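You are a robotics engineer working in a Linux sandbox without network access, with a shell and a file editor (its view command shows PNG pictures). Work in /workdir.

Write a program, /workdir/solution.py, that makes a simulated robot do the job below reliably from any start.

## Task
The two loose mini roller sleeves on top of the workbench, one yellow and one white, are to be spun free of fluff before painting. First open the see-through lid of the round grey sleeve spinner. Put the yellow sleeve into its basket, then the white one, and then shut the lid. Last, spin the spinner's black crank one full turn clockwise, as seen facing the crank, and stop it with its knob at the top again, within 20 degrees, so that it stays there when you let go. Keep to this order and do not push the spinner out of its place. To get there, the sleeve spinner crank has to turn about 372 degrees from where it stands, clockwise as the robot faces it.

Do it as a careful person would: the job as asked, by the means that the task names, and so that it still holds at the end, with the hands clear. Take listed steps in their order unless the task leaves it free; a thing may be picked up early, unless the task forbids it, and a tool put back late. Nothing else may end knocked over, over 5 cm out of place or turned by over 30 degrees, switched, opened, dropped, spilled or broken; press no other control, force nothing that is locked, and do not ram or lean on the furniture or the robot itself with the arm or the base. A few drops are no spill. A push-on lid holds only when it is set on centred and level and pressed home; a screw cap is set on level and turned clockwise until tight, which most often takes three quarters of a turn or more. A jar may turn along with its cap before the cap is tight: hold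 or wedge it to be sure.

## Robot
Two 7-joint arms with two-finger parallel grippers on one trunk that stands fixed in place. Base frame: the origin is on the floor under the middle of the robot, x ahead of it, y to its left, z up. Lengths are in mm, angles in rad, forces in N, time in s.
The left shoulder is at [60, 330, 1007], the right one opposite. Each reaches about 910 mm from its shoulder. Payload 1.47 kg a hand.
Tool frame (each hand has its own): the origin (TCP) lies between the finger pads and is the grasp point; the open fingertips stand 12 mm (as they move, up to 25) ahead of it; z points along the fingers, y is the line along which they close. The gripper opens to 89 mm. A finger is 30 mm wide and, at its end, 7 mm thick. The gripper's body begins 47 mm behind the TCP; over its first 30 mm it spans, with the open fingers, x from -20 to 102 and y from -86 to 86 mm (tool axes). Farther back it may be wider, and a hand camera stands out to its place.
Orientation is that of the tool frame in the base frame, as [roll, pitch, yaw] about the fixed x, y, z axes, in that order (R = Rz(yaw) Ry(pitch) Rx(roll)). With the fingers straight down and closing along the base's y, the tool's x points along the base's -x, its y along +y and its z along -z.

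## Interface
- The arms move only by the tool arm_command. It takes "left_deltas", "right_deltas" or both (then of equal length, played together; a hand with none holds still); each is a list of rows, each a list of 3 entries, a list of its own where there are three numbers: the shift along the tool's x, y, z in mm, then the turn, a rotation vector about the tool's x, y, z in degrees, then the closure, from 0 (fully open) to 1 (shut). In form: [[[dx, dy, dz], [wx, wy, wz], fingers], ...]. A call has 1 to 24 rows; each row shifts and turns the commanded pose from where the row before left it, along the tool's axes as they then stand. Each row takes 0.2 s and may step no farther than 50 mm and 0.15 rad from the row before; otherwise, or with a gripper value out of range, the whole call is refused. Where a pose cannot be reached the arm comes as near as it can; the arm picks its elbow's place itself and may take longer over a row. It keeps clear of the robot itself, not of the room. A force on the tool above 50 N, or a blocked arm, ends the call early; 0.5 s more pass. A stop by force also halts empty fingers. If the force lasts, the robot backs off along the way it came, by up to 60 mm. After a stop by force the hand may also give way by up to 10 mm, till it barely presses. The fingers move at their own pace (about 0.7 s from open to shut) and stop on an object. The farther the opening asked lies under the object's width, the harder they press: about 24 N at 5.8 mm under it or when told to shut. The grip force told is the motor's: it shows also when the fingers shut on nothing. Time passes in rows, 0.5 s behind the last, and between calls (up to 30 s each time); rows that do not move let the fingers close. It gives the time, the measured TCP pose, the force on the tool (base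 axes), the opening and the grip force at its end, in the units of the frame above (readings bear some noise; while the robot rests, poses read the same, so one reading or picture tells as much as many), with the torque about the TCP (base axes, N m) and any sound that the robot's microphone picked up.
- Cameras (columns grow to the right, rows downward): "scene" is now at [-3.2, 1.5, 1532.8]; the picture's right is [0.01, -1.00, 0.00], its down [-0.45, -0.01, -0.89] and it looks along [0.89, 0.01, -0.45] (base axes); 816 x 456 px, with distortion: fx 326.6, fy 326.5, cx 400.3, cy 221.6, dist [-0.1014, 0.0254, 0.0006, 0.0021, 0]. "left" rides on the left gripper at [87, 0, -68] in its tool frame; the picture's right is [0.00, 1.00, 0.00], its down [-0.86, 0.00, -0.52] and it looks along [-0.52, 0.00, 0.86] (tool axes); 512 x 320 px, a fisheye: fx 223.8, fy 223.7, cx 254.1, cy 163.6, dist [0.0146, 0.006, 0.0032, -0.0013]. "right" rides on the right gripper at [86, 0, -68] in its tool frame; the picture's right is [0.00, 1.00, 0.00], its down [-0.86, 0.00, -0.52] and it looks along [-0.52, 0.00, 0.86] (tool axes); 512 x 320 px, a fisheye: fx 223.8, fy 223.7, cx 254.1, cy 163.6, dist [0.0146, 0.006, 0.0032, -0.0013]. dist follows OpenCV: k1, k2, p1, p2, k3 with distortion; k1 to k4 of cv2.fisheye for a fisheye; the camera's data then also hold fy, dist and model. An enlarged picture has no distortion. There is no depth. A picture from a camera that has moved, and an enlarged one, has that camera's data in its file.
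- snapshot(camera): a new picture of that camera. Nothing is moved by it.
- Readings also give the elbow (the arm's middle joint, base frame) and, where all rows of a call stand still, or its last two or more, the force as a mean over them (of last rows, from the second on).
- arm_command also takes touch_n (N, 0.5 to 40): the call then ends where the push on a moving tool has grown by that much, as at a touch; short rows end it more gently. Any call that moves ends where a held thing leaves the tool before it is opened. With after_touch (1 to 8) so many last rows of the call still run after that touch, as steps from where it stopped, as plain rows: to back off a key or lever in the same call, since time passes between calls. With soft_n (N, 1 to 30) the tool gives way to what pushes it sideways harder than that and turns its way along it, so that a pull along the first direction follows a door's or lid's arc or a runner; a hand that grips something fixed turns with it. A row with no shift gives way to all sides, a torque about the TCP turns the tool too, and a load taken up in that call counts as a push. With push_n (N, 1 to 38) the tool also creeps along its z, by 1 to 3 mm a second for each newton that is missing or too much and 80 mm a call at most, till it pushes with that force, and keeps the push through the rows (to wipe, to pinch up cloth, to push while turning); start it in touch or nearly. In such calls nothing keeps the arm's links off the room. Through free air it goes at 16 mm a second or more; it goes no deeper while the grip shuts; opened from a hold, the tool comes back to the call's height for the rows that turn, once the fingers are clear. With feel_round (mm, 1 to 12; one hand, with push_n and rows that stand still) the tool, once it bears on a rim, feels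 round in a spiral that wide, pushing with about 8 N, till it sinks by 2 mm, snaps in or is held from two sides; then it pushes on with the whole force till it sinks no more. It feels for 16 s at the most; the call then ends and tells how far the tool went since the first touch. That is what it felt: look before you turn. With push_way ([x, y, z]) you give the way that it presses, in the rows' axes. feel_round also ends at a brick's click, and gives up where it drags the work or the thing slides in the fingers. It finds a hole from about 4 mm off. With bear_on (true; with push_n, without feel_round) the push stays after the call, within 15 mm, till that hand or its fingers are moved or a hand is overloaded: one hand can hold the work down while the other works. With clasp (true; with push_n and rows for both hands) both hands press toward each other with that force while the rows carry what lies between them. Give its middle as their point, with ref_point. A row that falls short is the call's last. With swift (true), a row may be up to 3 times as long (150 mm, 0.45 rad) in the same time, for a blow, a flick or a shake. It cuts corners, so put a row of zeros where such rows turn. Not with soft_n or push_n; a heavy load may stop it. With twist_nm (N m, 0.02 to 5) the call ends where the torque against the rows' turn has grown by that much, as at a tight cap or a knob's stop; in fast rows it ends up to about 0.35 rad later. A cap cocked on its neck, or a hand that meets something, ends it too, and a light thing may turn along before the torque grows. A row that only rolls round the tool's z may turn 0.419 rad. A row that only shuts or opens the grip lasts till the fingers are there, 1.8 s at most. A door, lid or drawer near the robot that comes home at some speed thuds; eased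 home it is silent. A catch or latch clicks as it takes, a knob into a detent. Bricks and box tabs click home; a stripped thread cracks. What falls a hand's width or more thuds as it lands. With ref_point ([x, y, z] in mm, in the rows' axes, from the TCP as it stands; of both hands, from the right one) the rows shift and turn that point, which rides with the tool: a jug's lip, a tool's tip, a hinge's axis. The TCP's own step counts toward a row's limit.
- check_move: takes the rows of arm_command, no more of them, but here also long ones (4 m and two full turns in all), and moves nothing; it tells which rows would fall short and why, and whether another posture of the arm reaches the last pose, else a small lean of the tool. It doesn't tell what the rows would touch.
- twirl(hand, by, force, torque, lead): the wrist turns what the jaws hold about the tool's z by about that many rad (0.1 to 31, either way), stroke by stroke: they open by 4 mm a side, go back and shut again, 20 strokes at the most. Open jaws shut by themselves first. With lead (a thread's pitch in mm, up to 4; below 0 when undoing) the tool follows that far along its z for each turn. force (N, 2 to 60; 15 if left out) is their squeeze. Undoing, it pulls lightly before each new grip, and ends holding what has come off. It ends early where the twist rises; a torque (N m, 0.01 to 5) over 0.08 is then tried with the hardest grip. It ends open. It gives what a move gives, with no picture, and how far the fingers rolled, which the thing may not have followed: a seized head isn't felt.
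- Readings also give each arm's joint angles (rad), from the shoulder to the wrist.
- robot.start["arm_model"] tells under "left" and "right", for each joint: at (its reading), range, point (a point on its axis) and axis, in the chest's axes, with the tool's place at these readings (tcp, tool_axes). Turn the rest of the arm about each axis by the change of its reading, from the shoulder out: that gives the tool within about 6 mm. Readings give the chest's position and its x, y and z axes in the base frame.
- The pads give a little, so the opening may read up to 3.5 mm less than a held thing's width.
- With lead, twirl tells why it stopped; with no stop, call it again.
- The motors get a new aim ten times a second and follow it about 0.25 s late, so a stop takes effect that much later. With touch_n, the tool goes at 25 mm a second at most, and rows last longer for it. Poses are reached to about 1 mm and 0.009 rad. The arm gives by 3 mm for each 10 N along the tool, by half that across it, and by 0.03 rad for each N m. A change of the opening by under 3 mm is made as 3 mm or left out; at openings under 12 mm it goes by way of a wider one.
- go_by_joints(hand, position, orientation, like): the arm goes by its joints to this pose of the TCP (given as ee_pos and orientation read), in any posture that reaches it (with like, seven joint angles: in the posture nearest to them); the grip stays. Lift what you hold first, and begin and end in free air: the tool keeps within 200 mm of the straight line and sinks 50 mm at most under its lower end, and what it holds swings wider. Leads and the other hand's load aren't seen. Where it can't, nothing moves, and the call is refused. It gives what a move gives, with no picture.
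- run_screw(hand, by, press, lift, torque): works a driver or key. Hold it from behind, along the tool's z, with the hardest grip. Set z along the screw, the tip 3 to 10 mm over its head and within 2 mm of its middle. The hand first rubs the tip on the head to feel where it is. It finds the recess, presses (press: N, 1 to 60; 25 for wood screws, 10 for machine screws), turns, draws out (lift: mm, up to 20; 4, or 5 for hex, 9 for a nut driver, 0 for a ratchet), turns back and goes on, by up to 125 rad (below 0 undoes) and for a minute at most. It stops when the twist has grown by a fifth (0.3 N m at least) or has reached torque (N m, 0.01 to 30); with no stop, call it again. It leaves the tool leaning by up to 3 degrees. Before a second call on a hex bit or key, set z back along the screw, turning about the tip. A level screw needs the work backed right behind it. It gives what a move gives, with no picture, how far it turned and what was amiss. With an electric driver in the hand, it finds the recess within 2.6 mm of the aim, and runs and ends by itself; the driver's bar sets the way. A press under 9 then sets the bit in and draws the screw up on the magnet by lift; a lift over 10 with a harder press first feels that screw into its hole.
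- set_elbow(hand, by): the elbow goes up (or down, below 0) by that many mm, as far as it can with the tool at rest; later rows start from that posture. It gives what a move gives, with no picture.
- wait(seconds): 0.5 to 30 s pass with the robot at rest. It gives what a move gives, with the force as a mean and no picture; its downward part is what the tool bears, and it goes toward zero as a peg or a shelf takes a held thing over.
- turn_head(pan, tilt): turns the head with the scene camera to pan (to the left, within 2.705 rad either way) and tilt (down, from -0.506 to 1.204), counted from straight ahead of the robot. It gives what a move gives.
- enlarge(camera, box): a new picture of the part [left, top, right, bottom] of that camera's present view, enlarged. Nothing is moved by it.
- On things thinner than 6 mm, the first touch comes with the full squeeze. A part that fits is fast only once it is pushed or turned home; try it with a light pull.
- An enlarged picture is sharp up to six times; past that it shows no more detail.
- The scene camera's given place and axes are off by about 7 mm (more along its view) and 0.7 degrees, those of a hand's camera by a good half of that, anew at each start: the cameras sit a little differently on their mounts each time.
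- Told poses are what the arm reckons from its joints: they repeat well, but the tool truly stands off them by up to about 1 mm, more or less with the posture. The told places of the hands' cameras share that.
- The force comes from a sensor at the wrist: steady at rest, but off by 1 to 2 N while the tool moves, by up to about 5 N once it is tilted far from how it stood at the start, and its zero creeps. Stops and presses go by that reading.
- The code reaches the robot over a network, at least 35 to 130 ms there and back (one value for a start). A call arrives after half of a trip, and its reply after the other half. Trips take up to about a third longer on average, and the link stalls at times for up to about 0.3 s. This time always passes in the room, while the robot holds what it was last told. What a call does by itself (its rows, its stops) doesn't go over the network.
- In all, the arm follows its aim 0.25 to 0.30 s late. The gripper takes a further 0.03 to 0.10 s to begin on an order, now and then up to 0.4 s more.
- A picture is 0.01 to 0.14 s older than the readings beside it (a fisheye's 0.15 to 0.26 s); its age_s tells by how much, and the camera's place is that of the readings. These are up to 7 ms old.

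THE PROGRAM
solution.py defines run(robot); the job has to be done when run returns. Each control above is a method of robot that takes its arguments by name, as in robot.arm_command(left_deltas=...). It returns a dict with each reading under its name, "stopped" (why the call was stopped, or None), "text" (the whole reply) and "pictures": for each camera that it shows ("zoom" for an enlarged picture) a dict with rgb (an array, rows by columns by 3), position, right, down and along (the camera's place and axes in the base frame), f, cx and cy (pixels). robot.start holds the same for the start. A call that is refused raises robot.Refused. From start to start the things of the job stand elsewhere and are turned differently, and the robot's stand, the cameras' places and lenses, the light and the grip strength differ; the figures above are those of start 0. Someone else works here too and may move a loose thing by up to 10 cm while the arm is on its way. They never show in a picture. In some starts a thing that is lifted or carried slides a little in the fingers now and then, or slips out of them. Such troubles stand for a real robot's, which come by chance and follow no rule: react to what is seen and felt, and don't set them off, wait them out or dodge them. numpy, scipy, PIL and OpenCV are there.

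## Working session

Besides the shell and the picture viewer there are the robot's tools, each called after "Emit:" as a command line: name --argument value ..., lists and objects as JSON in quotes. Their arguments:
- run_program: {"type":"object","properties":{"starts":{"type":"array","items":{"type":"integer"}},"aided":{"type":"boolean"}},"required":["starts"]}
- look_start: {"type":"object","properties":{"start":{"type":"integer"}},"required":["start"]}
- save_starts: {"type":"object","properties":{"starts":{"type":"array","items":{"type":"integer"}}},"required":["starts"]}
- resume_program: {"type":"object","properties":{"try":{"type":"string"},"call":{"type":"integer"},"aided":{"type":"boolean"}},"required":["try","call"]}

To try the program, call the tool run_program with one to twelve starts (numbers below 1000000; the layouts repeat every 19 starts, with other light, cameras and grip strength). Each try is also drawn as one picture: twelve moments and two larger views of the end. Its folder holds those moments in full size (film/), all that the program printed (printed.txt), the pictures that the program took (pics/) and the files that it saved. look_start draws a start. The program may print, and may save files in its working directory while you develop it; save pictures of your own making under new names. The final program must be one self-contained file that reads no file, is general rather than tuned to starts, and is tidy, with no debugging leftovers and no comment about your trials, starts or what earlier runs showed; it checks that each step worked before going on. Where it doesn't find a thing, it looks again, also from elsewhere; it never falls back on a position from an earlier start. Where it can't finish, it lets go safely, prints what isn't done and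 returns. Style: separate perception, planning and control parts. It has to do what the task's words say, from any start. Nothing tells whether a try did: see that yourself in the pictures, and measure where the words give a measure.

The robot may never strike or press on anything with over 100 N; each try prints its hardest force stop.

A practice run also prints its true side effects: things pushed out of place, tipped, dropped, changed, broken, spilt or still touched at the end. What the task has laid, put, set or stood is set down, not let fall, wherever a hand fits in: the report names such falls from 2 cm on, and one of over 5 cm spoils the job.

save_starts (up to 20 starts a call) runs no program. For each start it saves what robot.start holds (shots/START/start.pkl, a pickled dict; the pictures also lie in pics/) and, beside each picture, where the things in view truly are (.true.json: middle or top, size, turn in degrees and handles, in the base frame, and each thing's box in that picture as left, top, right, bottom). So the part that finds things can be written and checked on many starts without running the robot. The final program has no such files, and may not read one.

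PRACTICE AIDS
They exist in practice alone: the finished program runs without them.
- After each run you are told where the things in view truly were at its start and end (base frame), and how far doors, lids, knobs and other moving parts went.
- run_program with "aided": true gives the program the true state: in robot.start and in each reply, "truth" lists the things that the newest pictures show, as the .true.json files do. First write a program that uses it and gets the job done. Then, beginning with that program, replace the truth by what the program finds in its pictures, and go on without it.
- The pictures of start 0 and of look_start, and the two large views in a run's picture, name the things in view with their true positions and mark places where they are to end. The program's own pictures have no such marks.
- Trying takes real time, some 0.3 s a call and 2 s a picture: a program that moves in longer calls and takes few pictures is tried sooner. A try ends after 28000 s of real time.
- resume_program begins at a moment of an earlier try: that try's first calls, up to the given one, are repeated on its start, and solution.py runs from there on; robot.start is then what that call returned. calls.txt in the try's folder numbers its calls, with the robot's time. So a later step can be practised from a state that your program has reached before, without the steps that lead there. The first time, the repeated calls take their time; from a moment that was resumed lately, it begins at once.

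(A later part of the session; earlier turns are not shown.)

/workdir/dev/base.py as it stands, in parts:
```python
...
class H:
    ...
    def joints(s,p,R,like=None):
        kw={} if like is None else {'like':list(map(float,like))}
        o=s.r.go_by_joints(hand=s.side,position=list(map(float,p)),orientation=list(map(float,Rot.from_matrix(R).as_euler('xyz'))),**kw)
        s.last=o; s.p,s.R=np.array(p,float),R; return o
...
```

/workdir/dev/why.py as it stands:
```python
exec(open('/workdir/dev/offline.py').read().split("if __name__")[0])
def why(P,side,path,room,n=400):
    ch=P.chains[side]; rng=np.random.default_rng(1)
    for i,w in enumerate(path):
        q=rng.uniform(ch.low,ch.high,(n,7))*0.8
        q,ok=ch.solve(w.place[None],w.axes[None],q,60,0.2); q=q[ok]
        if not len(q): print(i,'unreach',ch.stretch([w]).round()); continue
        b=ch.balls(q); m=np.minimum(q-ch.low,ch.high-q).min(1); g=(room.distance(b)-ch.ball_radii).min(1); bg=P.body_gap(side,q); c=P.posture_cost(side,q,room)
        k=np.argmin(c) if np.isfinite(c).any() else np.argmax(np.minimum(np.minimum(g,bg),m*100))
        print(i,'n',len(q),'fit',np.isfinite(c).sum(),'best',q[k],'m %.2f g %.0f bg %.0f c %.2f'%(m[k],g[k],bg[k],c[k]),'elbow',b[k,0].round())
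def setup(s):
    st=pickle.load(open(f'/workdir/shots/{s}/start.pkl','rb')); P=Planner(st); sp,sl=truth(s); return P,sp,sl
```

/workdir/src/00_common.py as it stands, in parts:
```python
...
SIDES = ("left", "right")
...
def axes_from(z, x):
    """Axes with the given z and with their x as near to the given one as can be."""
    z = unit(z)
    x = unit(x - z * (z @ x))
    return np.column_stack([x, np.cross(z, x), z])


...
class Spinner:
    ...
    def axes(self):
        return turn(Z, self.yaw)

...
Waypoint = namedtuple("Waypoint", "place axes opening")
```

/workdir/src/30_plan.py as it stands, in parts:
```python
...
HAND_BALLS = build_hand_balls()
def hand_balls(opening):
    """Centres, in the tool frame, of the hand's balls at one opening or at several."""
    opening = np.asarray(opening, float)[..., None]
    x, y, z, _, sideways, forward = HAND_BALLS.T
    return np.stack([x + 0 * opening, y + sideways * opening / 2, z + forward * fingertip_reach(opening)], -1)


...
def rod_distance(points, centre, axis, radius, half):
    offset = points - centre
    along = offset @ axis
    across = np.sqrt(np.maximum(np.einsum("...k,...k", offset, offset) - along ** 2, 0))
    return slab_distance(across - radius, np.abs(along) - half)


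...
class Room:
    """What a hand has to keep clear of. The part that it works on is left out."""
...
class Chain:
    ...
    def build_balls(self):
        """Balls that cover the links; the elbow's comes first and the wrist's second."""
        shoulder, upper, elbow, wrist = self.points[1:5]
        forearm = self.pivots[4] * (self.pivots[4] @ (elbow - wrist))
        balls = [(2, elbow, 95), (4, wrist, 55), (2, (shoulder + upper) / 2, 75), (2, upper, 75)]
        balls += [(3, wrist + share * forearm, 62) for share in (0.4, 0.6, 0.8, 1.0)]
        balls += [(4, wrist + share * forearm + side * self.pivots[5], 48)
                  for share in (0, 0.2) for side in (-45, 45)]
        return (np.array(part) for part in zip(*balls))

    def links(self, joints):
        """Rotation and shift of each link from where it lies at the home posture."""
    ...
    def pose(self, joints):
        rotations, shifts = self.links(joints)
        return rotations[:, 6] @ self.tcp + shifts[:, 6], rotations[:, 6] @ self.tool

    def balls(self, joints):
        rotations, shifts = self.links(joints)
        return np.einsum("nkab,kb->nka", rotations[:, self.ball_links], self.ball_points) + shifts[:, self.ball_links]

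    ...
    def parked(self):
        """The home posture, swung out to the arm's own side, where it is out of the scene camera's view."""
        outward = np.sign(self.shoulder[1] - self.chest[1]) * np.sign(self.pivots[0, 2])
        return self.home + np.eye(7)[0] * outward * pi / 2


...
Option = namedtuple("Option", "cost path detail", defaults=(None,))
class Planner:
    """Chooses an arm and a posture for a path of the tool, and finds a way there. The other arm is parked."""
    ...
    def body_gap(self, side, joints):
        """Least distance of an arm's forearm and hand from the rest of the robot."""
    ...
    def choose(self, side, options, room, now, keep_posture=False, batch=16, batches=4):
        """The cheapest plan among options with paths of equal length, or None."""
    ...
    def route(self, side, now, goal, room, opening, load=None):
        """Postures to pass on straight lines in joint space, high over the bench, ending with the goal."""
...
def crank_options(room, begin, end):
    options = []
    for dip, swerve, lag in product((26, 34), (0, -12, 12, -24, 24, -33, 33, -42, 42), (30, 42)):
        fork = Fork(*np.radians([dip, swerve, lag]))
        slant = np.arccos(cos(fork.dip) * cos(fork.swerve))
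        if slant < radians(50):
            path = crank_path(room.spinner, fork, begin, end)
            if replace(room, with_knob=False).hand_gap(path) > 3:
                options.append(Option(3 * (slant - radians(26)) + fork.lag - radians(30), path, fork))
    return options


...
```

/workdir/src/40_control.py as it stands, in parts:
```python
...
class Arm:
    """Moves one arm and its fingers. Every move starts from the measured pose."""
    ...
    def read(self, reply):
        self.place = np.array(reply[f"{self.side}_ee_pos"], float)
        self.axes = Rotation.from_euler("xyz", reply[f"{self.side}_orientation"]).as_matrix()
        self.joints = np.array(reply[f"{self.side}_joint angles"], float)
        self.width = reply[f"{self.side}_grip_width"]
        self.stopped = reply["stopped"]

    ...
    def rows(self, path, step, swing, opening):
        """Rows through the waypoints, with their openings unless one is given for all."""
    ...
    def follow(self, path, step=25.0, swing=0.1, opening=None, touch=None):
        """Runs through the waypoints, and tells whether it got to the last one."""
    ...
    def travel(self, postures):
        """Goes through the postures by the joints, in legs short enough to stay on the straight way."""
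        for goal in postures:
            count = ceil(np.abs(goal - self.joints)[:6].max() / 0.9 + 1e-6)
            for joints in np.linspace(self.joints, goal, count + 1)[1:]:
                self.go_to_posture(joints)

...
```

```bash
cd /workdir && grep -n -E "PLAN|STOPPED|stroke" runs/013_start13/printed.txt | tail -52 | cut -c1-330
```

```text
26:PLAN right 0.27 None [ 0.06 -1.22  0.33  2.5  -0.66  1.41  0.69] 
35:PLAN right 0.45 None [-0.25 -1.29 -0.15  2.34 -0.41  1.3   0.62] 
41:PLAN right 0.7 None [ 0.5  -1.24  0.41  2.63 -0.87  1.78  1.5 ] 
55:PLAN right 0.68 [20. 20.] [ 0.   -0.55  0.57  2.65 -1.29  1.47  0.57] [ 0.07 -1.19 -0.46  2.05 -0.88  1.    0.44]
79:PLAN right 0.95 (30, array([ 0.99, -0.12, -0.  ]), 70.0) [-1.82 -1.01  1.2   2.03  1.26  1.21 -0.77] [-1.97 -1.04  1.46  1.99  1.42  1.07 -0.82]
97:PLAN right 0.47 (array([ 365., -576.,  977.]), array([-39.,   0.,   0.]), 18) [-1.94 -0.96  0.52  1.99  0.81  1.59 -0.66] [-1.85 -1.16  0.64  2.42  0.95  1.37 -0.76]
111:99 t=140.9 cpu=15 arm_command follow<set_down<put_in r p=[360.9, -573.6, 1068.0] F=[-1.1, -0.9, 0.1] w=20.4 q=[-1.81 -1.11  0.74  2.48  0.99  1.24 -0.76] STOPPED stopped in row 18 (right hand): the force on the tool changed by as much as was asked; the commanded pose now lies on the row's line, as far along as the tool got
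126:PLAN right 1.04 (10, array([0.99, 0.15, 0.  ]), 70.0) [-0.02 -0.72  0.12  2.41  0.1   1.28 -0.09] [-0.01 -0.64  0.15  2.63  0.11  0.98 -0.09]
145:PLAN right 0.27 (array([ 324., -545.,  977.]), array([-34.,   0.,   0.]), 7) [-1.13 -0.5   0.26  1.74  0.17  1.72 -0.25] [-1.1  -0.65  0.28  2.22  0.22  1.39 -0.29]
159:142 t=198.9 cpu=24 arm_command follow<set_down<put_in r p=[326.1, -545.5, 1071.9] F=[-0.4, -0.5, 0.6] w=20.0 q=[-1.1  -0.64  0.3   2.33  0.23  1.28 -0.29] STOPPED stopped in row 17 (right hand): the force on the tool changed by as much as was asked; the commanded pose now lies on the row's line, as far along as the tool got
174:PLAN right 0.61 [20. 20.] [-0.18 -1.2  -0.33  2.02 -0.6   1.05  0.27] [-0.49 -0.66  0.7   2.67 -1.41  1.07  0.59]
185:167 t=238.8 cpu=28 arm_command follow<carry_lid<swing_lid r p=[441.1, -440.4, 1111.0] F=[-2.8, 0.4, -0.5] w=20.0 q=[-0.52 -0.66  0.73  2.67 -1.42  1.08  0.6 ] STOPPED stopped in row 6 (right hand): the force on the tool changed by as much as was asked; the commanded pose now lies on the row's line, as far along as the tool g
198:PLAN left 2.62 [ 26. -42.  30.] [ 0.27  0.46  1.19  2.09  0.42 -0.27  2.01] [ 1.28  0.79 -0.13  1.68 -0.68 -0.55  0.54]
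199:180 t=255.2 cpu=30 go_by_joints go_to_posture<travel<move<go_to_start<gts<stroke l p=[329.0, 606.2, 1308.4] F=[0.2, 0.3, -0.1] w=88.8 q=[ 0.12 -0.31 -0.44  1.41 -0.59  1.86 -1.94] dq=0.01
200:181 t=258.1 cpu=30 go_by_joints go_to_posture<travel<move<go_to_start<gts<stroke l p=[514.1, 168.7, 1329.6] F=[-0.2, 0.1, -0.2] w=88.8 q=[ 0.58 -0.35 -0.02  1.69 -0.55  1.14 -0.09] dq=0.41
201:182 t=260.1 cpu=30 go_by_joints go_to_posture<travel<move<go_to_start<gts<stroke l p=[404.5, -209.5, 1122.0] F=[-0.1, 0.3, 0.2] w=88.8 q=[ 0.56  0.05  0.45  1.89 -0.06  0.44  0.96] dq=0.14
202:183 t=262.1 cpu=30 go_by_joints go_to_posture<travel<move<go_to_start<gts<stroke l p=[236.4, -316.3, 1053.0] F=[-0.4, -0.4, -0.1] w=88.8 q=[ 0.27  0.47  1.22  2.08  0.5  -0.27  1.92] dq=0.09
203:184 t=262.9 cpu=30 arm_command follow<go_to_start<gts<stroke<turn_crank l p=[236.3, -316.3, 1052.8] F=[0.0, 0.0, -0.3] w=72.0 q=[ 0.27  0.47  1.22  2.08  0.5  -0.27  1.92]
204:185 t=None cpu=30 snapshot view<track_from_hand<spinner_as_planned<stroke<turn_crank lid-0.0 sl[365, -577, 1027]t0 sl[325, -543, 1027]t0 crank167.9 sp[350, -555, 994]y135.0
205:186 t=None cpu=30 check_move can_follow<stroke<turn_crank every row is in reach
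206:187 t=267.3 cpu=30 arm_command follow<stroke<turn_crank l p=[239.0, -393.4, 1016.4] F=[-0.1, 0.2, 0.0] w=72.0 q=[ 0.7   0.65  0.85  1.77  0.52 -0.26  1.85]
207:188 t=268.5 cpu=30 arm_command follow<grip<stroke<turn_crank l p=[239.5, -393.0, 1016.2] F=[0.0, 0.1, 0.0] w=50.0 q=[ 0.72  0.64  0.83  1.77  0.53 -0.25  1.85]
208:189 t=271.2 cpu=30 arm_command follow<stroke<turn_crank l p=[208.5, -423.9, 1008.0] F=[-0.5, -0.9, -1.2] w=44.0 q=[ 0.95  0.66  0.56  1.7   0.24 -0.26  1.46] STOPPED stopped in row 10 (left hand): the arm was blocked (arm near the other arm); the commanded pose is now the measured one
209:190 t=272.3 cpu=30 wait rest<stroke<turn_crank
210:191 t=273.5 cpu=30 arm_command follow<grip<stroke<turn_crank l p=[209.2, -423.4, 1008.0] F=[-0.3, -0.1, -0.4] w=66.4 q=[ 0.95  0.65  0.57  1.7   0.24 -0.25  1.46]
211:192 t=274.9 cpu=30 arm_command follow<back_off<stroke<turn_crank l p=[204.3, -347.1, 1044.7] F=[-0.2, 0.4, -0.4] w=66.4 q=[ 0.6   0.43  0.87  2.03  0.2  -0.29  1.51]
212:193 t=None cpu=30 snapshot view<track_from_hand<spinner_as_planned<stroke<turn_crank lid-0.0 sl[359, -536, 1027]t0 sl[338, -584, 1027]t0 crank245.5 sp[350, -555, 994]y135.0
219:PLAN left 2.37 [ 26. -33.  30.] [ 0.76  0.57  0.72  2.13  0.33 -0.62 -0.6 ] [ 1.4   0.54 -0.17  1.75 -0.47 -0.3  -2.14]
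220:200 t=287.3 cpu=31 go_by_joints go_to_posture<travel<move<go_to_start<gts<stroke l p=[414.3, 450.5, 1261.7] F=[0.2, 0.1, -0.1] w=66.4 q=[ 0.2  -0.55 -0.25  1.8  -0.35  1.5  -1.86] dq=0.01
221:201 t=288.9 cpu=31 go_by_joints go_to_posture<travel<move<go_to_start<gts<stroke l p=[563.9, 95.4, 1166.6] F=[0.1, -0.2, -0.1] w=66.4 q=[ 0.44 -0.17  0.02  1.9  -0.13  0.81 -1.44] dq=0.06
222:202 t=291.3 cpu=31 go_by_joints go_to_posture<travel<move<go_to_start<gts<stroke l p=[444.8, -209.0, 1038.0] F=[-0.2, 0.0, -0.5] w=66.4 q=[ 0.56  0.2   0.41  2.02  0.09  0.08 -1.  ] dq=0.02
223:203 go_by_joints go_to_posture<travel<move<go_to_start<gts<stroke REFUSED it found no way there; nothing moved
225:205 t=295.0 cpu=31 arm_command follow<go_to_start<gts<stroke<turn_crank l p=[224.7, -320.6, 947.9] F=[0.1, 0.1, -0.6] w=66.4 q=[ 0.74  0.58  0.73  2.14  0.32 -0.62 -0.61]
226:206 t=None cpu=31 snapshot view<track_from_hand<spinner_as_planned<stroke<turn_crank lid-0.0 sl[341, -533, 1027]t0 sl[357, -583, 1027]t0 crank372.5 sp[350, -555, 994]y135.0
227:207 t=None cpu=31 check_move can_follow<stroke<turn_crank left hand would fall short: row 8, 9, 10, 11 (row 8: the arm would meet the other arm; short by 3.0 mm and 0.052 rad; another posture of the arm reaches the last pose)
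235:PLAN left 2.13 [ 26. -42.  30.] [ 0.33  0.85  1.22  2.12  0.45 -0.55 -1.17] [ 0.88  0.61  0.44  1.73 -0.53 -0.25 -2.44]
236:215 t=307.2 cpu=32 go_by_joints go_to_posture<travel<move<go_to_start<gts<stroke l p=[453.9, 348.8, 1268.3] F=[0.5, 0.1, -0.3] w=66.4 q=[ 0.17 -0.46 -0.05  1.76 -0.27  1.45 -2.05] dq=0.01
237:216 t=309.7 cpu=32 go_by_joints go_to_posture<travel<move<go_to_start<gts<stroke l p=[481.7, -107.1, 1134.7] F=[0.0, 0.0, -0.2] w=66.4 q=[ 0.41 -0.01  0.39  1.84  0.03  0.68 -1.83] dq=0.07
238:217 t=312.2 cpu=32 go_by_joints go_to_posture<travel<move<go_to_start<gts<stroke l p=[208.5, -359.7, 1070.1] F=[0.2, -0.2, -0.8] w=66.4 q=[ 0.51  0.45  0.97  1.91  0.25 -0.08 -1.54] dq=0.06
239:218 t=313.5 cpu=32 go_by_joints go_to_posture<travel<move<go_to_start<gts<stroke l p=[236.1, -316.5, 947.1] F=[-0.2, -0.1, -0.4] w=66.4 q=[ 0.33  0.85  1.22  2.12  0.44 -0.56 -1.16] dq=0.01
240:219 t=314.9 cpu=32 arm_command follow<go_to_start<gts<stroke<turn_crank l p=[235.0, -317.1, 947.2] F=[0.1, 0.0, -0.3] w=69.6 q=[ 0.34  0.83  1.21  2.11  0.46 -0.55 -1.15]
241:220 t=None cpu=32 snapshot view<track_from_hand<spinner_as_planned<stroke<turn_crank lid-0.0 sl[341, -533, 1027]t0 sl[357, -583, 1027]t0 crank372.5 sp[350, -555, 994]y135.0
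242:221 t=None cpu=32 check_move can_follow<stroke<turn_crank every row is in reach
243:222 t=319.3 cpu=32 arm_command follow<stroke<turn_crank l p=[239.8, -392.2, 909.8] F=[0.4, 0.0, -0.4] w=69.6 q=[ 0.62  0.99  1.01  1.78  0.43 -0.49 -1.19]
244:223 t=320.5 cpu=32 arm_command follow<grip<stroke<turn_crank l p=[239.5, -392.1, 909.8] F=[-0.3, 0.2, -0.5] w=47.6 q=[ 0.62  0.99  1.01  1.78  0.43 -0.49 -1.18]
245:224 t=326.6 cpu=32 arm_command follow<stroke<turn_crank l p=[254.3, -382.9, 1008.4] F=[0.0, -0.3, -0.3] w=29.2 q=[ 0.73  0.61  0.58  1.81 -0.43 -0.27 -2.05]
246:225 t=328.3 cpu=32 arm_command follow<stroke<turn_crank l p=[245.9, -391.0, 1014.4] F=[0.0, 0.0, -0.5] w=35.6 q=[ 0.79  0.6   0.51  1.77 -0.53 -0.25 -2.16]
247:226 t=331.0 cpu=32 arm_command follow<stroke<turn_crank l p=[232.4, -403.5, 1018.6] F=[0.0, -0.4, -0.3] w=41.6 q=[ 0.88  0.61  0.42  1.71 -0.66 -0.24 -2.31]
248:227 t=332.0 cpu=32 wait rest<stroke<turn_crank
249:228 t=333.5 cpu=32 arm_command follow<grip<stroke<turn_crank l p=[232.2, -403.5, 1018.4] F=[0.1, 0.1, -0.1] w=64.4 q=[ 0.88  0.61  0.42  1.71 -0.66 -0.24 -2.31]
250:229 t=335.0 cpu=32 arm_command follow<back_off<stroke<turn_crank l p=[228.0, -327.0, 1055.5] F=[0.0, -0.4, -0.1] w=64.4 q=[ 0.58  0.37  0.64  2.   -0.8  -0.28 -2.18]
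251:230 t=None cpu=32 snapshot view<track_from_hand<spinner_as_planned<stroke<turn_crank lid-0.0 sl[371, -550, 1027]t0 sl[323, -572, 1027]t0 crank538.6 sp[350, -555, 994]y135.0
```

```bash
cd /workdir && cat > /tmp/a.py <<'E'
exec(open('/workdir/dev/why.py').read())
P,sp,sl=setup(13)
L,R=P.chains['left'],P.chains['right']
print('parked R',R.parked(),R.balls(R.parked())[0].round(), R.ball_radii)
print('parked L',L.parked(),L.balls(L.parked())[0].round())
for q in ([0.95,0.66,0.56,1.7,0.24,-0.26,1.46],[0.72,0.64,0.83,1.77,0.53,-0.25,1.85],[0.88,0.61,0.42,1.71,-0.66,-0.24,-2.31],[0.73,0.61,0.58,1.81,-0.43,-0.27,-2.05]):
    q=np.array(q); place,axes=L.pose(q)
    coarse=np.array([[0, 0, -20], [0, 0, -90], [0, 0, -170], [0, 0, -260], [89, 0, -82]])
    pts=np.concatenate([L.balls(q)[0],place[0]+coarse@axes[0].T]); rad=np.r_[L.ball_radii,55,55,45,45,25]
    print(q,P.body_gap('left',q[None]))
    print(pts.round().tolist())
    print(' col',(rod_distance(pts,R.shoulder*[1,1,0],Z,58,R.shoulder[2]+70)-rad).round())
    print(' arm',(np.linalg.norm(pts[:,None]-R.balls(R.parked())[0],axis=2)-R.ball_radii-rad[:,None]).min(1).round())
E
python3 /tmp/a.py; ls runs/013_start13 runs/013_start13/film
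```

```text
parked R [-0.43 -0.73 -0.52  1.72 -0.38  2.05 -2.59] [[ -98. -286. 1256.]
 [  20. -533. 1476.]
 [ -29. -289. 1116.]
 [-117. -248. 1225.]
 [ -44. -429. 1413.]
 [ -76. -377. 1382.]
 [-108. -325. 1351.]
 [-139. -273. 1319.]
 [ -18. -556. 1476.]
 [  58. -509. 1476.]
 [ -50. -504. 1445.]
 [  26. -457. 1445.]] [95 55 75 75 62 62 62 62 48 48 48 48]
parked L [-0.01 -0.91 -0.57  1.69 -0.56  2.2  -2.3 ] [[-145.  356. 1221.]
 [   4.  546. 1477.]
 [ -56.  329. 1096.]
 [-172.  328. 1186.]
 [ -78.  472. 1396.]
 [-119.  435. 1355.]
 [-160.  398. 1315.]
 [-201.  361. 1274.]
 [  34.  512. 1477.]
 [ -26.  579. 1477.]
 [  -7.  475. 1436.]
 [ -67.  542. 1436.]]
[ 0.95  0.66  0.56  1.7   0.24 -0.26  1.46] [38.62]
[[162.0, 139.0, 1211.0], [159.0, -176.0, 1055.0], [112.0, 257.0, 1123.0], [165.0, 184.0, 1238.0], [171.0, -69.0, 1140.0], [177.0, -15.0, 1182.0], [183.0, 39.0, 1224.0], [189.0, 92.0, 1267.0], [122.0, -189.0, 1077.0], [196.0, -163.0, 1033.0], [128.0, -135.0, 1119.0], [202.0, -109.0, 1076.0], [215.0, -404.0, 1014.0], [211.0, -342.0, 1044.0], [207.0, -270.0, 1079.0], [201.0, -189.0, 1119.0], [290.0, -326.0, 1005.0]]
 col [348.  70. 458. 419. 173. 235. 300. 366.  48. 110. 106. 157.  59.  39.  55. 103. 147.]
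 arm [308.  98. 414. 366. 161. 212. 268. 318.  62. 148.  97. 172. 159. 126. 119. 131. 239.]
[ 0.72  0.64  0.83  1.77  0.53 -0.25  1.85] [59.33]
[[187.0, 167.0, 1221.0], [163.0, -157.0, 1086.0], [126.0, 272.0, 1124.0], [192.0, 215.0, 1242.0], [186.0, -45.0, 1162.0], [198.0, 11.0, 1200.0], [209.0, 67.0, 1238.0], [220.0, 123.0, 1276.0], [138.0, -174.0, 1119.0], [188.0, -139.0, 1053.0], [150.0, -118.0, 1157.0], [200.0, -83.0, 1091.0], [236.0, -376.0, 1025.0], [233.0, -313.0, 1056.0], [230.0, -242.0, 1091.0], [226.0, -161.0, 1131.0], [260.0, -282.0, 976.0]]
 col [382.  89. 475. 454. 206. 271. 338. 405.  76. 124. 142. 178.  69.  61.  89. 142. 123.]
 arm [345. 105. 432. 406. 191. 248. 308. 361.  80. 148. 127. 185. 163. 139. 144. 165. 221.]
[ 0.88  0.61  0.42  1.71 -0.66 -0.24 -2.31] [44.1]
[[176.0, 157.0, 1220.0], [243.0, -149.0, 1061.0], [114.0, 265.0, 1127.0], [167.0, 201.0, 1247.0], [228.0, -44.0, 1147.0], [221.0, 9.0, 1190.0], [213.0, 61.0, 1234.0], [205.0, 114.0, 1277.0], [200.0, -145.0, 1048.0], [286.0, -153.0, 1073.0], [192.0, -93.0, 1092.0], [279.0, -100.0, 1116.0], [232.0, -385.0, 1026.0], [229.0, -323.0, 1056.0], [226.0, -251.0, 1092.0], [221.0, -170.0, 1131.0], [183.0, -298.0, 984.0]]
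 col [370. 145. 467. 437. 221. 275. 333. 393. 126. 182. 166. 214.  68.  56.  81. 133.  44.]
 arm [329. 181. 421. 381. 219. 258. 304. 345. 155. 223. 174. 238. 163. 137. 138. 157. 150.]
[ 0.73  0.61  0.58  1.81 -0.43 -0.27 -2.05] [33.16]
[[193.0, 173.0, 1222.0], [241.0, -129.0, 1049.0], [123.0, 274.0, 1127.0], [185.0, 218.0, 1247.0], [236.0, -26.0, 1139.0], [233.0, 25.0, 1184.0], [230.0, 77.0, 1230.0], [228.0, 128.0, 1275.0], [197.0, -131.0, 1049.0], [286.0, -127.0, 1049.0], [194.0, -80.0, 1094.0], [284.0, -75.0, 1094.0], [254.0, -366.0, 1019.0], [251.0, -303.0, 1049.0], [247.0, -231.0, 1084.0], [243.0, -150.0, 1123.0], [171.0, -297.0, 1009.0]]
 col [389. 158. 477. 457. 238. 292. 350. 411. 135. 198. 178. 234.  84.  80. 109. 159.  33.]
 arm [352. 191. 433. 406. 237. 278. 325. 370. 160. 238. 183. 256. 179. 158. 163. 185. 127.]
runs/013_start13:
calls.txt
film
film.png
log.json
pics
printed.txt
solution.py

runs/013_start13/film:
00_0s.png
01_15s.png
02_43s.png
03_79s.png
04_96s.png
05_119s.png
06_153s.png
07_176s.png
08_213s.png
09_267s.png
10_304s.png
11_343s.png
```

View /workdir/runs/013_start13/film/09_267s.png

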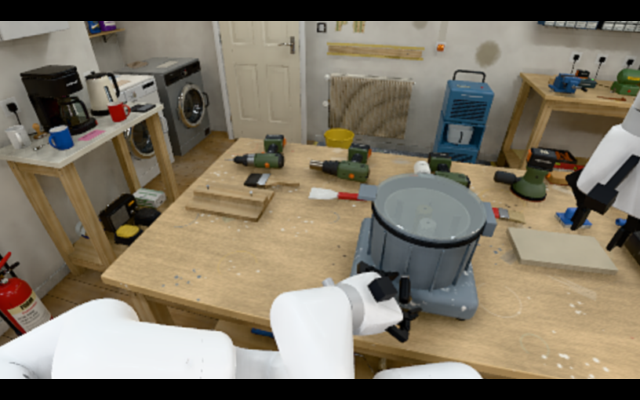

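View /workdir/runs/013_start13/film.png

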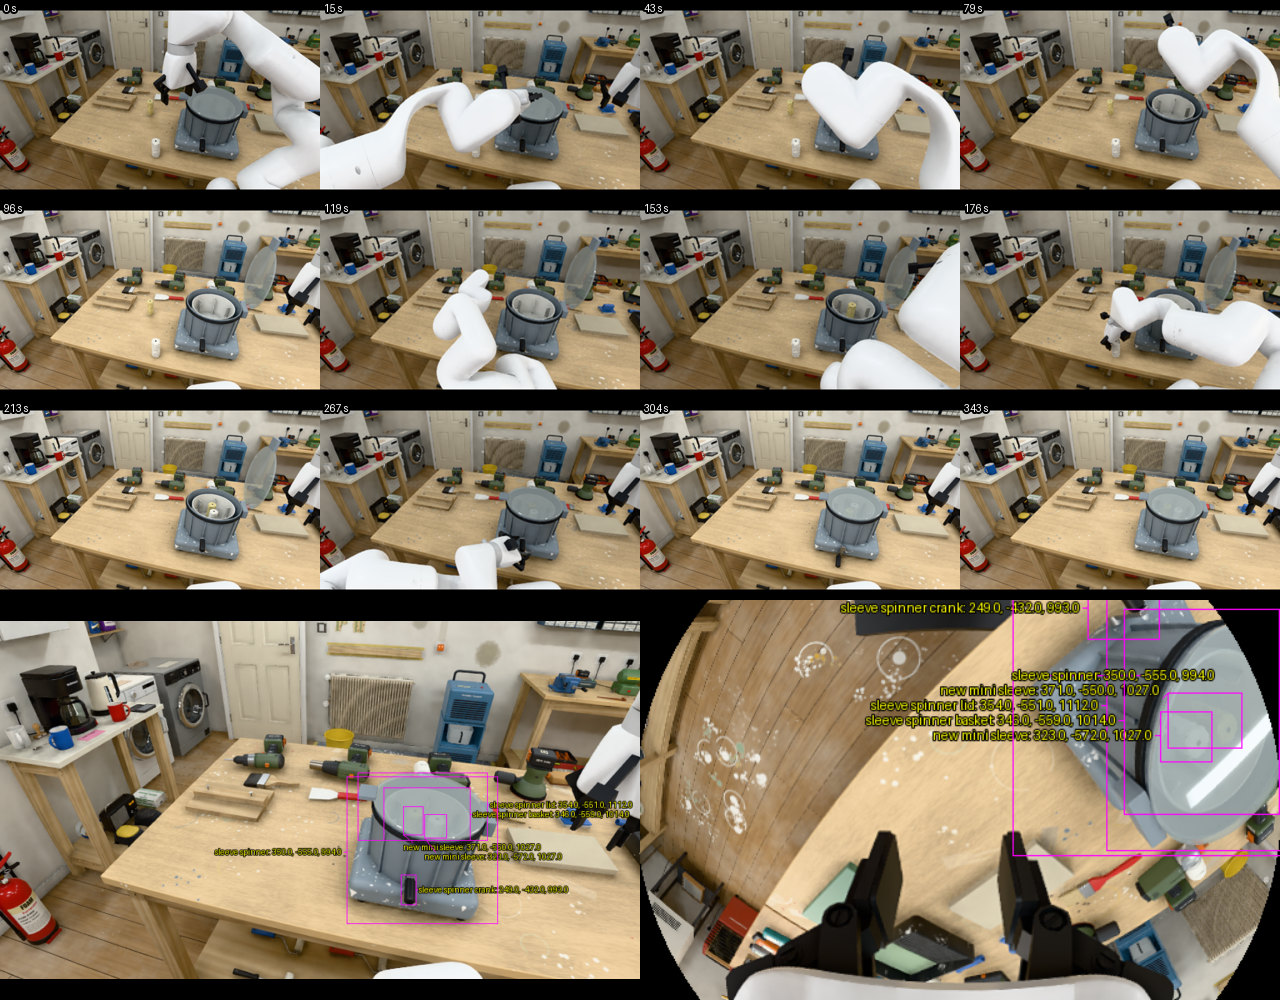

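```bash
cd /workdir && cp solution.py /tmp/sol_stub.py && cat src/00_common.py src/30_plan.py src/40_control.py > solution.py && cat >> solution.py <<'E'

import re
def run(robot):
    np.set_printoptions(precision=2,suppress=True,linewidth=200)
    P=Planner(robot.start); arms={s:Arm(robot,s,P.chains[s]) for s in SIDES}
    for side,other,sg in (('left','right',-1),('right','left',1)):
        for s in SIDES: arms[s].travel([P.chains[s].parked()])
        a=arms[side]; ch=a.chain
        axes=axes_from([0,sg*0.9,-0.3],X)
        w=Waypoint(np.array([230,sg*100.,1130]),axes,0.)
        room=Room(Spinner(np.array([2000,0,700.]),0))
        p=P.choose(side,[Option(0,[w])],room,a.joints); print(p.joints)
        a.travel(P.route(side,a.joints,p.joints[0],room,89)); a.follow([w]); print(a.joints,arms[other].joints)
        for z in (1130,1090,1050,1010,970,930):
            out=[]
            for x in (100,120,140,160,180,200,220):
                ys=np.arange(180,400,10)
                path=[Waypoint(np.array([230,sg*170.,z]),axes,0.)]+[Waypoint(np.array([x,sg*y,z]),axes,0.) for y in ys]
                t=robot.check_move(**{side+'_deltas':a.rows(path,np.inf,np.inf,0.)})['text']
                m=re.search(r'\(row (\d+): ([^;]*)',t)
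                out.append(f"{x}:{ys[max(int(m.group(1))-2,0)]}{m.group(2)[-9:]}" if m else f'{x}:free')
            print(z,out)
E
```

```text
(no output)
```

Emit:
run_program --starts '[0]' --aided true

```text
start 0: the program ran to its end; ended at 37 s after 100 calls; force stops 0; side effects: none; picture: runs/014_start0/film.png
truly, at the start (base frame, mm): sleeve spinner lid middle [640.0, -89.0, 1112.0], turned to -0.0 degrees (shut 0.0, open 100.0); new mini sleeve middle [632.0, 286.0, 930.0], turned 51.0 degrees; new mini sleeve middle [665.0, 363.0, 930.0], turned 146.0 degrees; sleeve spinner crank middle [481.0, -72.0, 993.0], turned to 168.0 degrees (shut 0.0, open 360.0); sleeve spinner basket middle [640.0, -100.0, 1014.0], turned to 1008.0 degrees (shut 0.0, open 360.0)
truly, at the end (base frame, mm): sleeve spinner lid middle [640.0, -89.0, 1112.0], turned to -0.0 degrees (shut 0.0, open 100.0); new mini sleeve middle [632.0, 286.0, 930.0], turned 51.0 degrees; new mini sleeve middle [665.0, 363.0, 930.0], turned 146.0 degrees; sleeve spinner crank middle [481.0, -72.0, 993.0], turned to 168.0 degrees (shut 0.0, open 360.0)
truly, parts that move: sleeve spinner lid turns from 0 (shut) to 100 (open) degrees: -0 at the start, -0 to -0 on the way, -0 at the end; sleeve spinner crank turns from 0 (shut) to 360 (open) degrees: 168 at the start, 168 to 168 on the way, 168 at the end; sleeve spinner basket turns from 0 (shut) to 360 (open) degrees: 1008 at the start, 1008 to 1008 on the way, 1008 at the end
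[[ 0.44 -0.72  0.48  2.57  1.75  0.81 -0.15]]
[ 0.44 -0.72  0.48  2.57  1.75  0.81 -0.15] [-0.53 -0.69 -0.49  1.73 -0.34  2.02 -2.65]
1130 ['100:190other arm', '120:300other arm', '140:free', '160:free', '180:free', '200:free', '220:free']
1090 ['100:180other arm', '120:190other arm', '140:280other arm', '160:free', '180:free', '200:free', '220:free']
1050 ['100:180other arm', '120:180other arm', '140:190other arm', '160:280other arm', '180:310other arm', '200:free', '220:free']
1010 ['100:180other arm', '120:180other arm', '140:190other arm', '160:210other arm', '180:290other arm', '200:320other arm', '220:free']
970 ['100:200other arm', '120:200other arm', '140:210other arm', '160:240other arm', '180:290other arm', '200:300other arm', '220:free']
930 ['100:230other arm', '120:230other arm', '140:240other arm', '160:270other arm', '180:300other arm', '200:330other arm', '220:free']
[[ 0.51 -0.7   0.44  2.57  1.74  0.77 -0.16]]
[ 0.52 -0.69  0.43  2.57  1.74  0.76 -0.16] [-0.04 -0.9  -0.56  1.69 -0.55  2.19 -2.32]
1130 ['100:free', '120:free', '140:free', '160:free', '180:free', '200:free', '220:free']
1090 ['100:340other arm', '120:free', '140:free', '160:free', '180:free', '200:free', '220:free']
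1050 ['100:190other arm', '120:240other arm', '140:340other arm', '160:free', '180:free', '200:free', '220:free']
1010 ['100:180other arm', '120:190other arm', '140:250other arm', '160:300other arm', '180:free', '200:free', '220:free']
970 ['100:190other arm', '120:220other arm', '140:280other arm', '160:290other arm', '180:350other arm', '200:free', '220:free']
930 ['100:230other arm', '120:250other arm', '140:290other arm', '160:310other arm', '180:free', '200:free', '220:free']
```

```bash
cd /workdir && cat > /tmp/a.py <<'E'
exec(open('/workdir/dev/why.py').read())
import re
L=[l for l in open('runs/014_start0/printed.txt') if re.match(r'\d+ \[',l)]
P,sp,sl=setup(0)
for k,sg in ((0,-1),(1,1)):
    axes=axes_from([0,sg*0.9,-0.3],X); pts=[]; free=[]
    for l in L[k*6:k*6+6]:
        z=int(l.split()[0])
        for x,y in re.findall(r"(\d+):(\d+)other",l):
            if int(y)>190: pts.append([int(x),sg*(int(y)-5),z])
        for x in re.findall(r"(\d+):free",l): free+= [[int(x),sg*y,z] for y in range(180,400,10)]
    B=hand_balls(0.)@axes.T; r=HAND_BALLS[:,3]
    def gap(p,c): return (np.linalg.norm(np.array(p)[:,None]+B-c,axis=2)-r).min(1)
    f=least_squares(lambda v:np.r_[gap(pts,v[:3])-v[3],np.minimum(gap(free,v[:3])-v[3],0)*0.3],[60,sg*330,1000,100],loss='soft_l1',f_scale=3)
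    print(f.x,f.fun[:len(pts)].round())
    ch=P.chains['right' if sg<0 else 'left']; q=ch.parked(); print('axis2',ch.links(q)[0][0,0]@ch.pivots[1])
    if sg<0:
      Lc=P.chains['left']
      for q in ([0.95,0.66,0.56,1.7,0.24,-0.26,1.46],[0.72,0.64,0.83,1.77,0.53,-0.25,1.85],[0.88,0.61,0.42,1.71,-0.66,-0.24,-2.31],[0.73,0.61,0.58,1.81,-0.43,-0.27,-2.05]):
        p,a=Lc.pose(np.array(q)); print((np.linalg.norm(p[0]+hand_balls(45.)@a[0].T-f.x[:3],axis=1)-r).min()-f.x[3], (np.linalg.norm(Lc.balls(np.array(q))[0]-f.x[:3],axis=1)-Lc.ball_radii).min()-f.x[3])
E
python3 /tmp/a.py
```

```text
[  85.02 -267.99 1017.17   74.68] [15. -0. -9.  1. -1. -0. -6. -6. -2.  1.  2. -5.  1. -2.  4.  7. -1.  3.  2.]
axis2 [0.49 0.87 0.  ]
20.528451484493573 -16.669701254307782
26.936043617819593 22.659863574569258
12.05568855366299 48.21570956263348
-4.49409608580838 56.21391449536314
[ 42.59 297.68 987.76  90.  ] [-1.  1. -0. -0. 13. -1. -6. 13. -3. -1.  1.  1.  3.]
axis2 [-0.05  1.    0.  ]
```

```bash
cd /workdir && python3 - <<'E'
s=open('src/30_plan.py').read()
s=s.replace("""        balls = [(2, elbow, 95), (4, wrist, 55), (2, (shoulder + upper) / 2, 75), (2, upper, 75)]
""","""        balls = [(2, elbow, 95), (4, wrist, 55), (2, (shoulder + upper) / 2, 75), (2, upper, 75),
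                 (0, shoulder + 65 * self.pivots[1], 72)]
""")
s=s.replace("(0, -12, 12, -24, 24, -33, 33, -42, 42), (30, 42)):","(0, -12, 12, -24, 24, -33, 33, -42, 42, -50, 50), (30, 42)):").replace("if slant < radians(50):","if slant < radians(56):")
open('src/30_plan.py','w').write(s)
E
python3 dev/offline.py 13 18 0 2
```

```text
== 13 [ 346.78 -559.07  880.  ]
left lid None 0.0
left crank -12 360 None 0.4
left crank -12 180 None 0.3
left crank 180 360 None 0.3
right lid (np.float64(0.68), array([20., 20.]), array([-0.02, -0.56,  0.59,  2.65, -1.28,  1.46,  0.57]), array([ 0.  , -1.26, -0.32,  1.99, -0.77,  1.16,  0.39])) 0.2Traceback (most recent call last):
  File "/workdir/dev/offline.py", line 16, in <module>
    if p: t=time.time(); print('   route',len(P.route(side,now,p.joints[0],room,89)),round(time.time()-t,1))
                                              ~~~~~~~^^^^^^^^^^^^^^^^^^^^^^^^^^^^^^
  File "<string>", line 326, in route
Trouble: no free way was found for the right arm
```

```bash
cd /workdir && python3 - <<'E'
s=open('src/30_plan.py').read()
s=s.replace("""        balls = [(2, elbow, 95), (4, wrist, 55), (2, (shoulder + upper) / 2, 75), (2, upper, 75),
                 (0, shoulder + 65 * self.pivots[1], 72)]
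""","""        balls = [(2, elbow, 95), (4, wrist, 55), (2, (shoulder + upper) / 2, 75), (2, upper, 75)]
""")
open('src/30_plan.py','w').write(s)
E
cat > /tmp/a.py <<'E'
exec(open('/workdir/dev/why.py').read())
import re
L=[l for l in open('runs/014_start0/printed.txt') if re.match(r'\d+ \[',l)]
P,sp,sl=setup(0)
for k,sg in ((0,-1),(1,1)):
    axes=axes_from([0,sg*0.9,-0.3],X); pts=[]; free=[]
    for l in L[k*6:k*6+6]:
        z=int(l.split()[0])
        for x,y in re.findall(r"(\d+):(\d+)other",l):
            if int(y)>190: pts.append([int(x),sg*(int(y)-5),z])
        for x in re.findall(r"(\d+):free",l): free+= [[int(x),sg*y,z] for y in range(180,400,10)]
    B=hand_balls(0.)@axes.T; r=HAND_BALLS[:,3]
    ch=P.chains['right' if sg<0 else 'left']; q=ch.parked(); ax=ch.links(q)[0][0,0]@ch.pivots[1]
    def gap(p,v): 
        pp=np.array(p)[:,None]+B
        return (np.minimum(np.linalg.norm(pp-ch.shoulder-ax*v[0],axis=2)-v[1],rod_distance(pp,ch.shoulder*[1,1,0],Z,v[2],1007+v[3]))-r).min(1)
    for d0 in (-60,60):
        f=least_squares(lambda v:np.r_[gap(pts,v),np.minimum(gap(free,v),0)*0.3],[d0,70,70,20],loss='soft_l1',f_scale=3)
        print(f.x,f.cost,f.fun[:len(pts)].round())
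for q in ([0.45,-0.9,-1.05,1.7,-0.55,2.19,0],[0.45,-0.85,-1.3,1.65,-0.8,2.0,0],[0.5,-0.8,-1.2,1.6,-0.7,2.0,0],[0.5,-0.7,-1.4,1.5,-0.7,1.8,0]):
  for s in SIDES:
    ch=P.chains[s]; p,a=ch.pose(np.array(q)); print(q,p[0].round(),a[0].T.round(2).tolist(),ch.balls(np.array(q))[0,:2].round().tolist(),ch.links(np.array(q))[0][0,0]@ch.pivots[1])
E
python3 /tmp/a.py
```

```text
[-46.11 137.36 109.35  23.43] 419.3835568270332 [  4.  -1.  -2.   2.  24.  -2.  14.   5.  11.  12.   3.  -2.  17. -24. -16. -12. -14.  -3.   6.]
[54.67 79.07 70.   20.  ] 181.56315341078545 [ 25.   2. -13.   6.   1.  -1.  -2.  -5.  -2.  -2.  -4.   1.   5.   4.   7.   9.  -1.  -0.  -4.]
[-78.57  58.01  64.05  20.  ] 29.588455806689666 [-0. -6.  0.  3. -0. -0. -4. -1.  0.  4.  1.  0.  0.]
[81.09 82.66 84.03 39.72] 238.09427983969073 [  9.   1. -10.   6.   2.  18. -11.   4.   3.   1.  -7. -15.   1.]
[0.45, -0.9, -1.05, 1.7, -0.55, 2.19, 0] [ 128.  652. 1115.] [[0.83, 0.49, -0.29], [0.55, -0.8, 0.23], [-0.12, -0.35, -0.93]] [[-112.0, 464.0, 1210.0], [94.0, 701.0, 1366.0]] [0.43 0.9  0.  ]
[0.45, -0.9, -1.05, 1.7, -0.55, 2.19, 0] [ 128. -652. 1115.] [[0.83, -0.49, -0.29], [-0.55, -0.8, -0.23], [-0.12, 0.35, -0.93]] [[-112.0, -464.0, 1210.0], [94.0, -701.0, 1366.0]] [-0.44  0.9   0.  ]
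[0.45, -0.85, -1.3, 1.65, -0.8, 2.0, 0] [  66.  759. 1056.] [[0.62, 0.74, -0.28], [0.77, -0.64, 0.02], [-0.16, -0.23, -0.96]] [[-108.0, 467.0, 1211.0], [59.0, 758.0, 1314.0]] [0.43 0.9  0.  ]
[0.45, -0.85, -1.3, 1.65, -0.8, 2.0, 0] [  66. -759. 1056.] [[0.62, -0.74, -0.28], [-0.77, -0.64, -0.02], [-0.16, 0.23, -0.96]] [[-108.0, -467.0, 1211.0], [59.0, -759.0, 1314.0]] [-0.44  0.9   0.  ]
[0.5, -0.8, -1.2, 1.6, -0.7, 2.0, 0] [ 129.  740. 1105.] [[0.71, 0.68, -0.19], [0.7, -0.72, 0.06], [-0.09, -0.17, -0.98]] [[-89.0, 467.0, 1225.0], [98.0, 731.0, 1361.0]] [0.48 0.88 0.  ]
[0.5, -0.8, -1.2, 1.6, -0.7, 2.0, 0] [ 129. -740. 1105.] [[0.71, -0.68, -0.19], [-0.7, -0.72, -0.06], [-0.09, 0.17, -0.98]] [[-90.0, -467.0, 1225.0], [98.0, -731.0, 1361.0]] [-0.48  0.88  0.  ]
[0.5, -0.7, -1.4, 1.5, -0.7, 1.8, 0] [  98.  814. 1100.] [[0.55, 0.83, -0.07], [0.83, -0.55, -0.0], [-0.04, -0.05, -1.0]] [[-75.0, 463.0, 1237.0], [65.0, 764.0, 1351.0]] [0.48 0.88 0.  ]
[0.5, -0.7, -1.4, 1.5, -0.7, 1.8, 0] [  98. -814. 1100.] [[0.55, -0.83, -0.07], [-0.83, -0.55, 0.0], [-0.04, 0.05, -1.0]] [[-75.0, -463.0, 1237.0], [65.0, -764.0, 1351.0]] [-0.48  0.88  0.  ]
```

```bash
cd /workdir && cat > /tmp/a.py <<'E'
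exec(open('/workdir/dev/why.py').read())
P,sp,sl=setup(0)
for q in ([0.3,-1.0,-0.7,1.5,-0.7,2.1,0],[0.35,-1.0,-0.75,1.35,-0.8,2.0,0],[0.3,-0.9,-0.75,1.3,-0.8,2.0,0],[0.3,-0.8,-0.7,1.2,-0.6,2.0,0],[0.3,-0.8,-0.5,1.2,-0.4,2.0,0],[0.3,-0.9,-0.5,1.3,-0.4,2.0,0],[0.4,-0.8,-0.5,1.2,-0.4,2.2,0]):
    ch=P.chains['left']; p,a=ch.pose(np.array(q)); print(q,p[0].round(),a[0].T.round(2).tolist(),ch.balls(np.array(q))[0,:2].round().tolist())
E
python3 /tmp/a.py
```

```text
[0.3, -1.0, -0.7, 1.5, -0.7, 2.1, 0] [  84.  684. 1248.] [[0.75, 0.63, 0.22], [0.62, -0.77, 0.1], [0.23, 0.07, -0.97]] [[-145.0, 429.0, 1199.0], [-30.0, 620.0, 1470.0]]
[0.35, -1.0, -0.75, 1.35, -0.8, 2.0, 0] [  63.  745. 1275.] [[0.61, 0.7, 0.37], [0.71, -0.69, 0.12], [0.34, 0.19, -0.92]] [[-140.0, 441.0, 1198.0], [-67.0, 645.0, 1474.0]]
[0.3, -0.9, -0.75, 1.3, -0.8, 2.0, 0] [  57.  741. 1298.] [[0.58, 0.73, 0.36], [0.77, -0.64, 0.05], [0.27, 0.25, -0.93]] [[-126.0, 425.0, 1219.0], [-54.0, 623.0, 1500.0]]
[0.3, -0.8, -0.7, 1.2, -0.6, 2.0, 0] [ 111.  692. 1349.] [[0.63, 0.65, 0.43], [0.67, -0.73, 0.13], [0.4, 0.21, -0.89]] [[-104.0, 416.0, 1240.0], [-35.0, 591.0, 1536.0]]
[0.3, -0.8, -0.5, 1.2, -0.4, 2.0, 0] [ 166.  588. 1402.] [[0.73, 0.42, 0.55], [0.41, -0.9, 0.15], [0.56, 0.11, -0.82]] [[-103.0, 407.0, 1244.0], [-26.0, 529.0, 1564.0]]
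[0.3, -0.9, -0.5, 1.3, -0.4, 2.0, 0] [ 151.  591. 1378.] [[0.74, 0.41, 0.53], [0.37, -0.91, 0.18], [0.56, 0.06, -0.83]] [[-125.0, 413.0, 1225.0], [-44.0, 544.0, 1541.0]]
[0.4, -0.8, -0.5, 1.2, -0.4, 2.2, 0] [ 159.  560. 1366.] [[0.86, 0.35, 0.37], [0.31, -0.94, 0.15], [0.4, -0.01, -0.92]] [[-94.0, 423.0, 1244.0], [-6.0, 537.0, 1564.0]]
```

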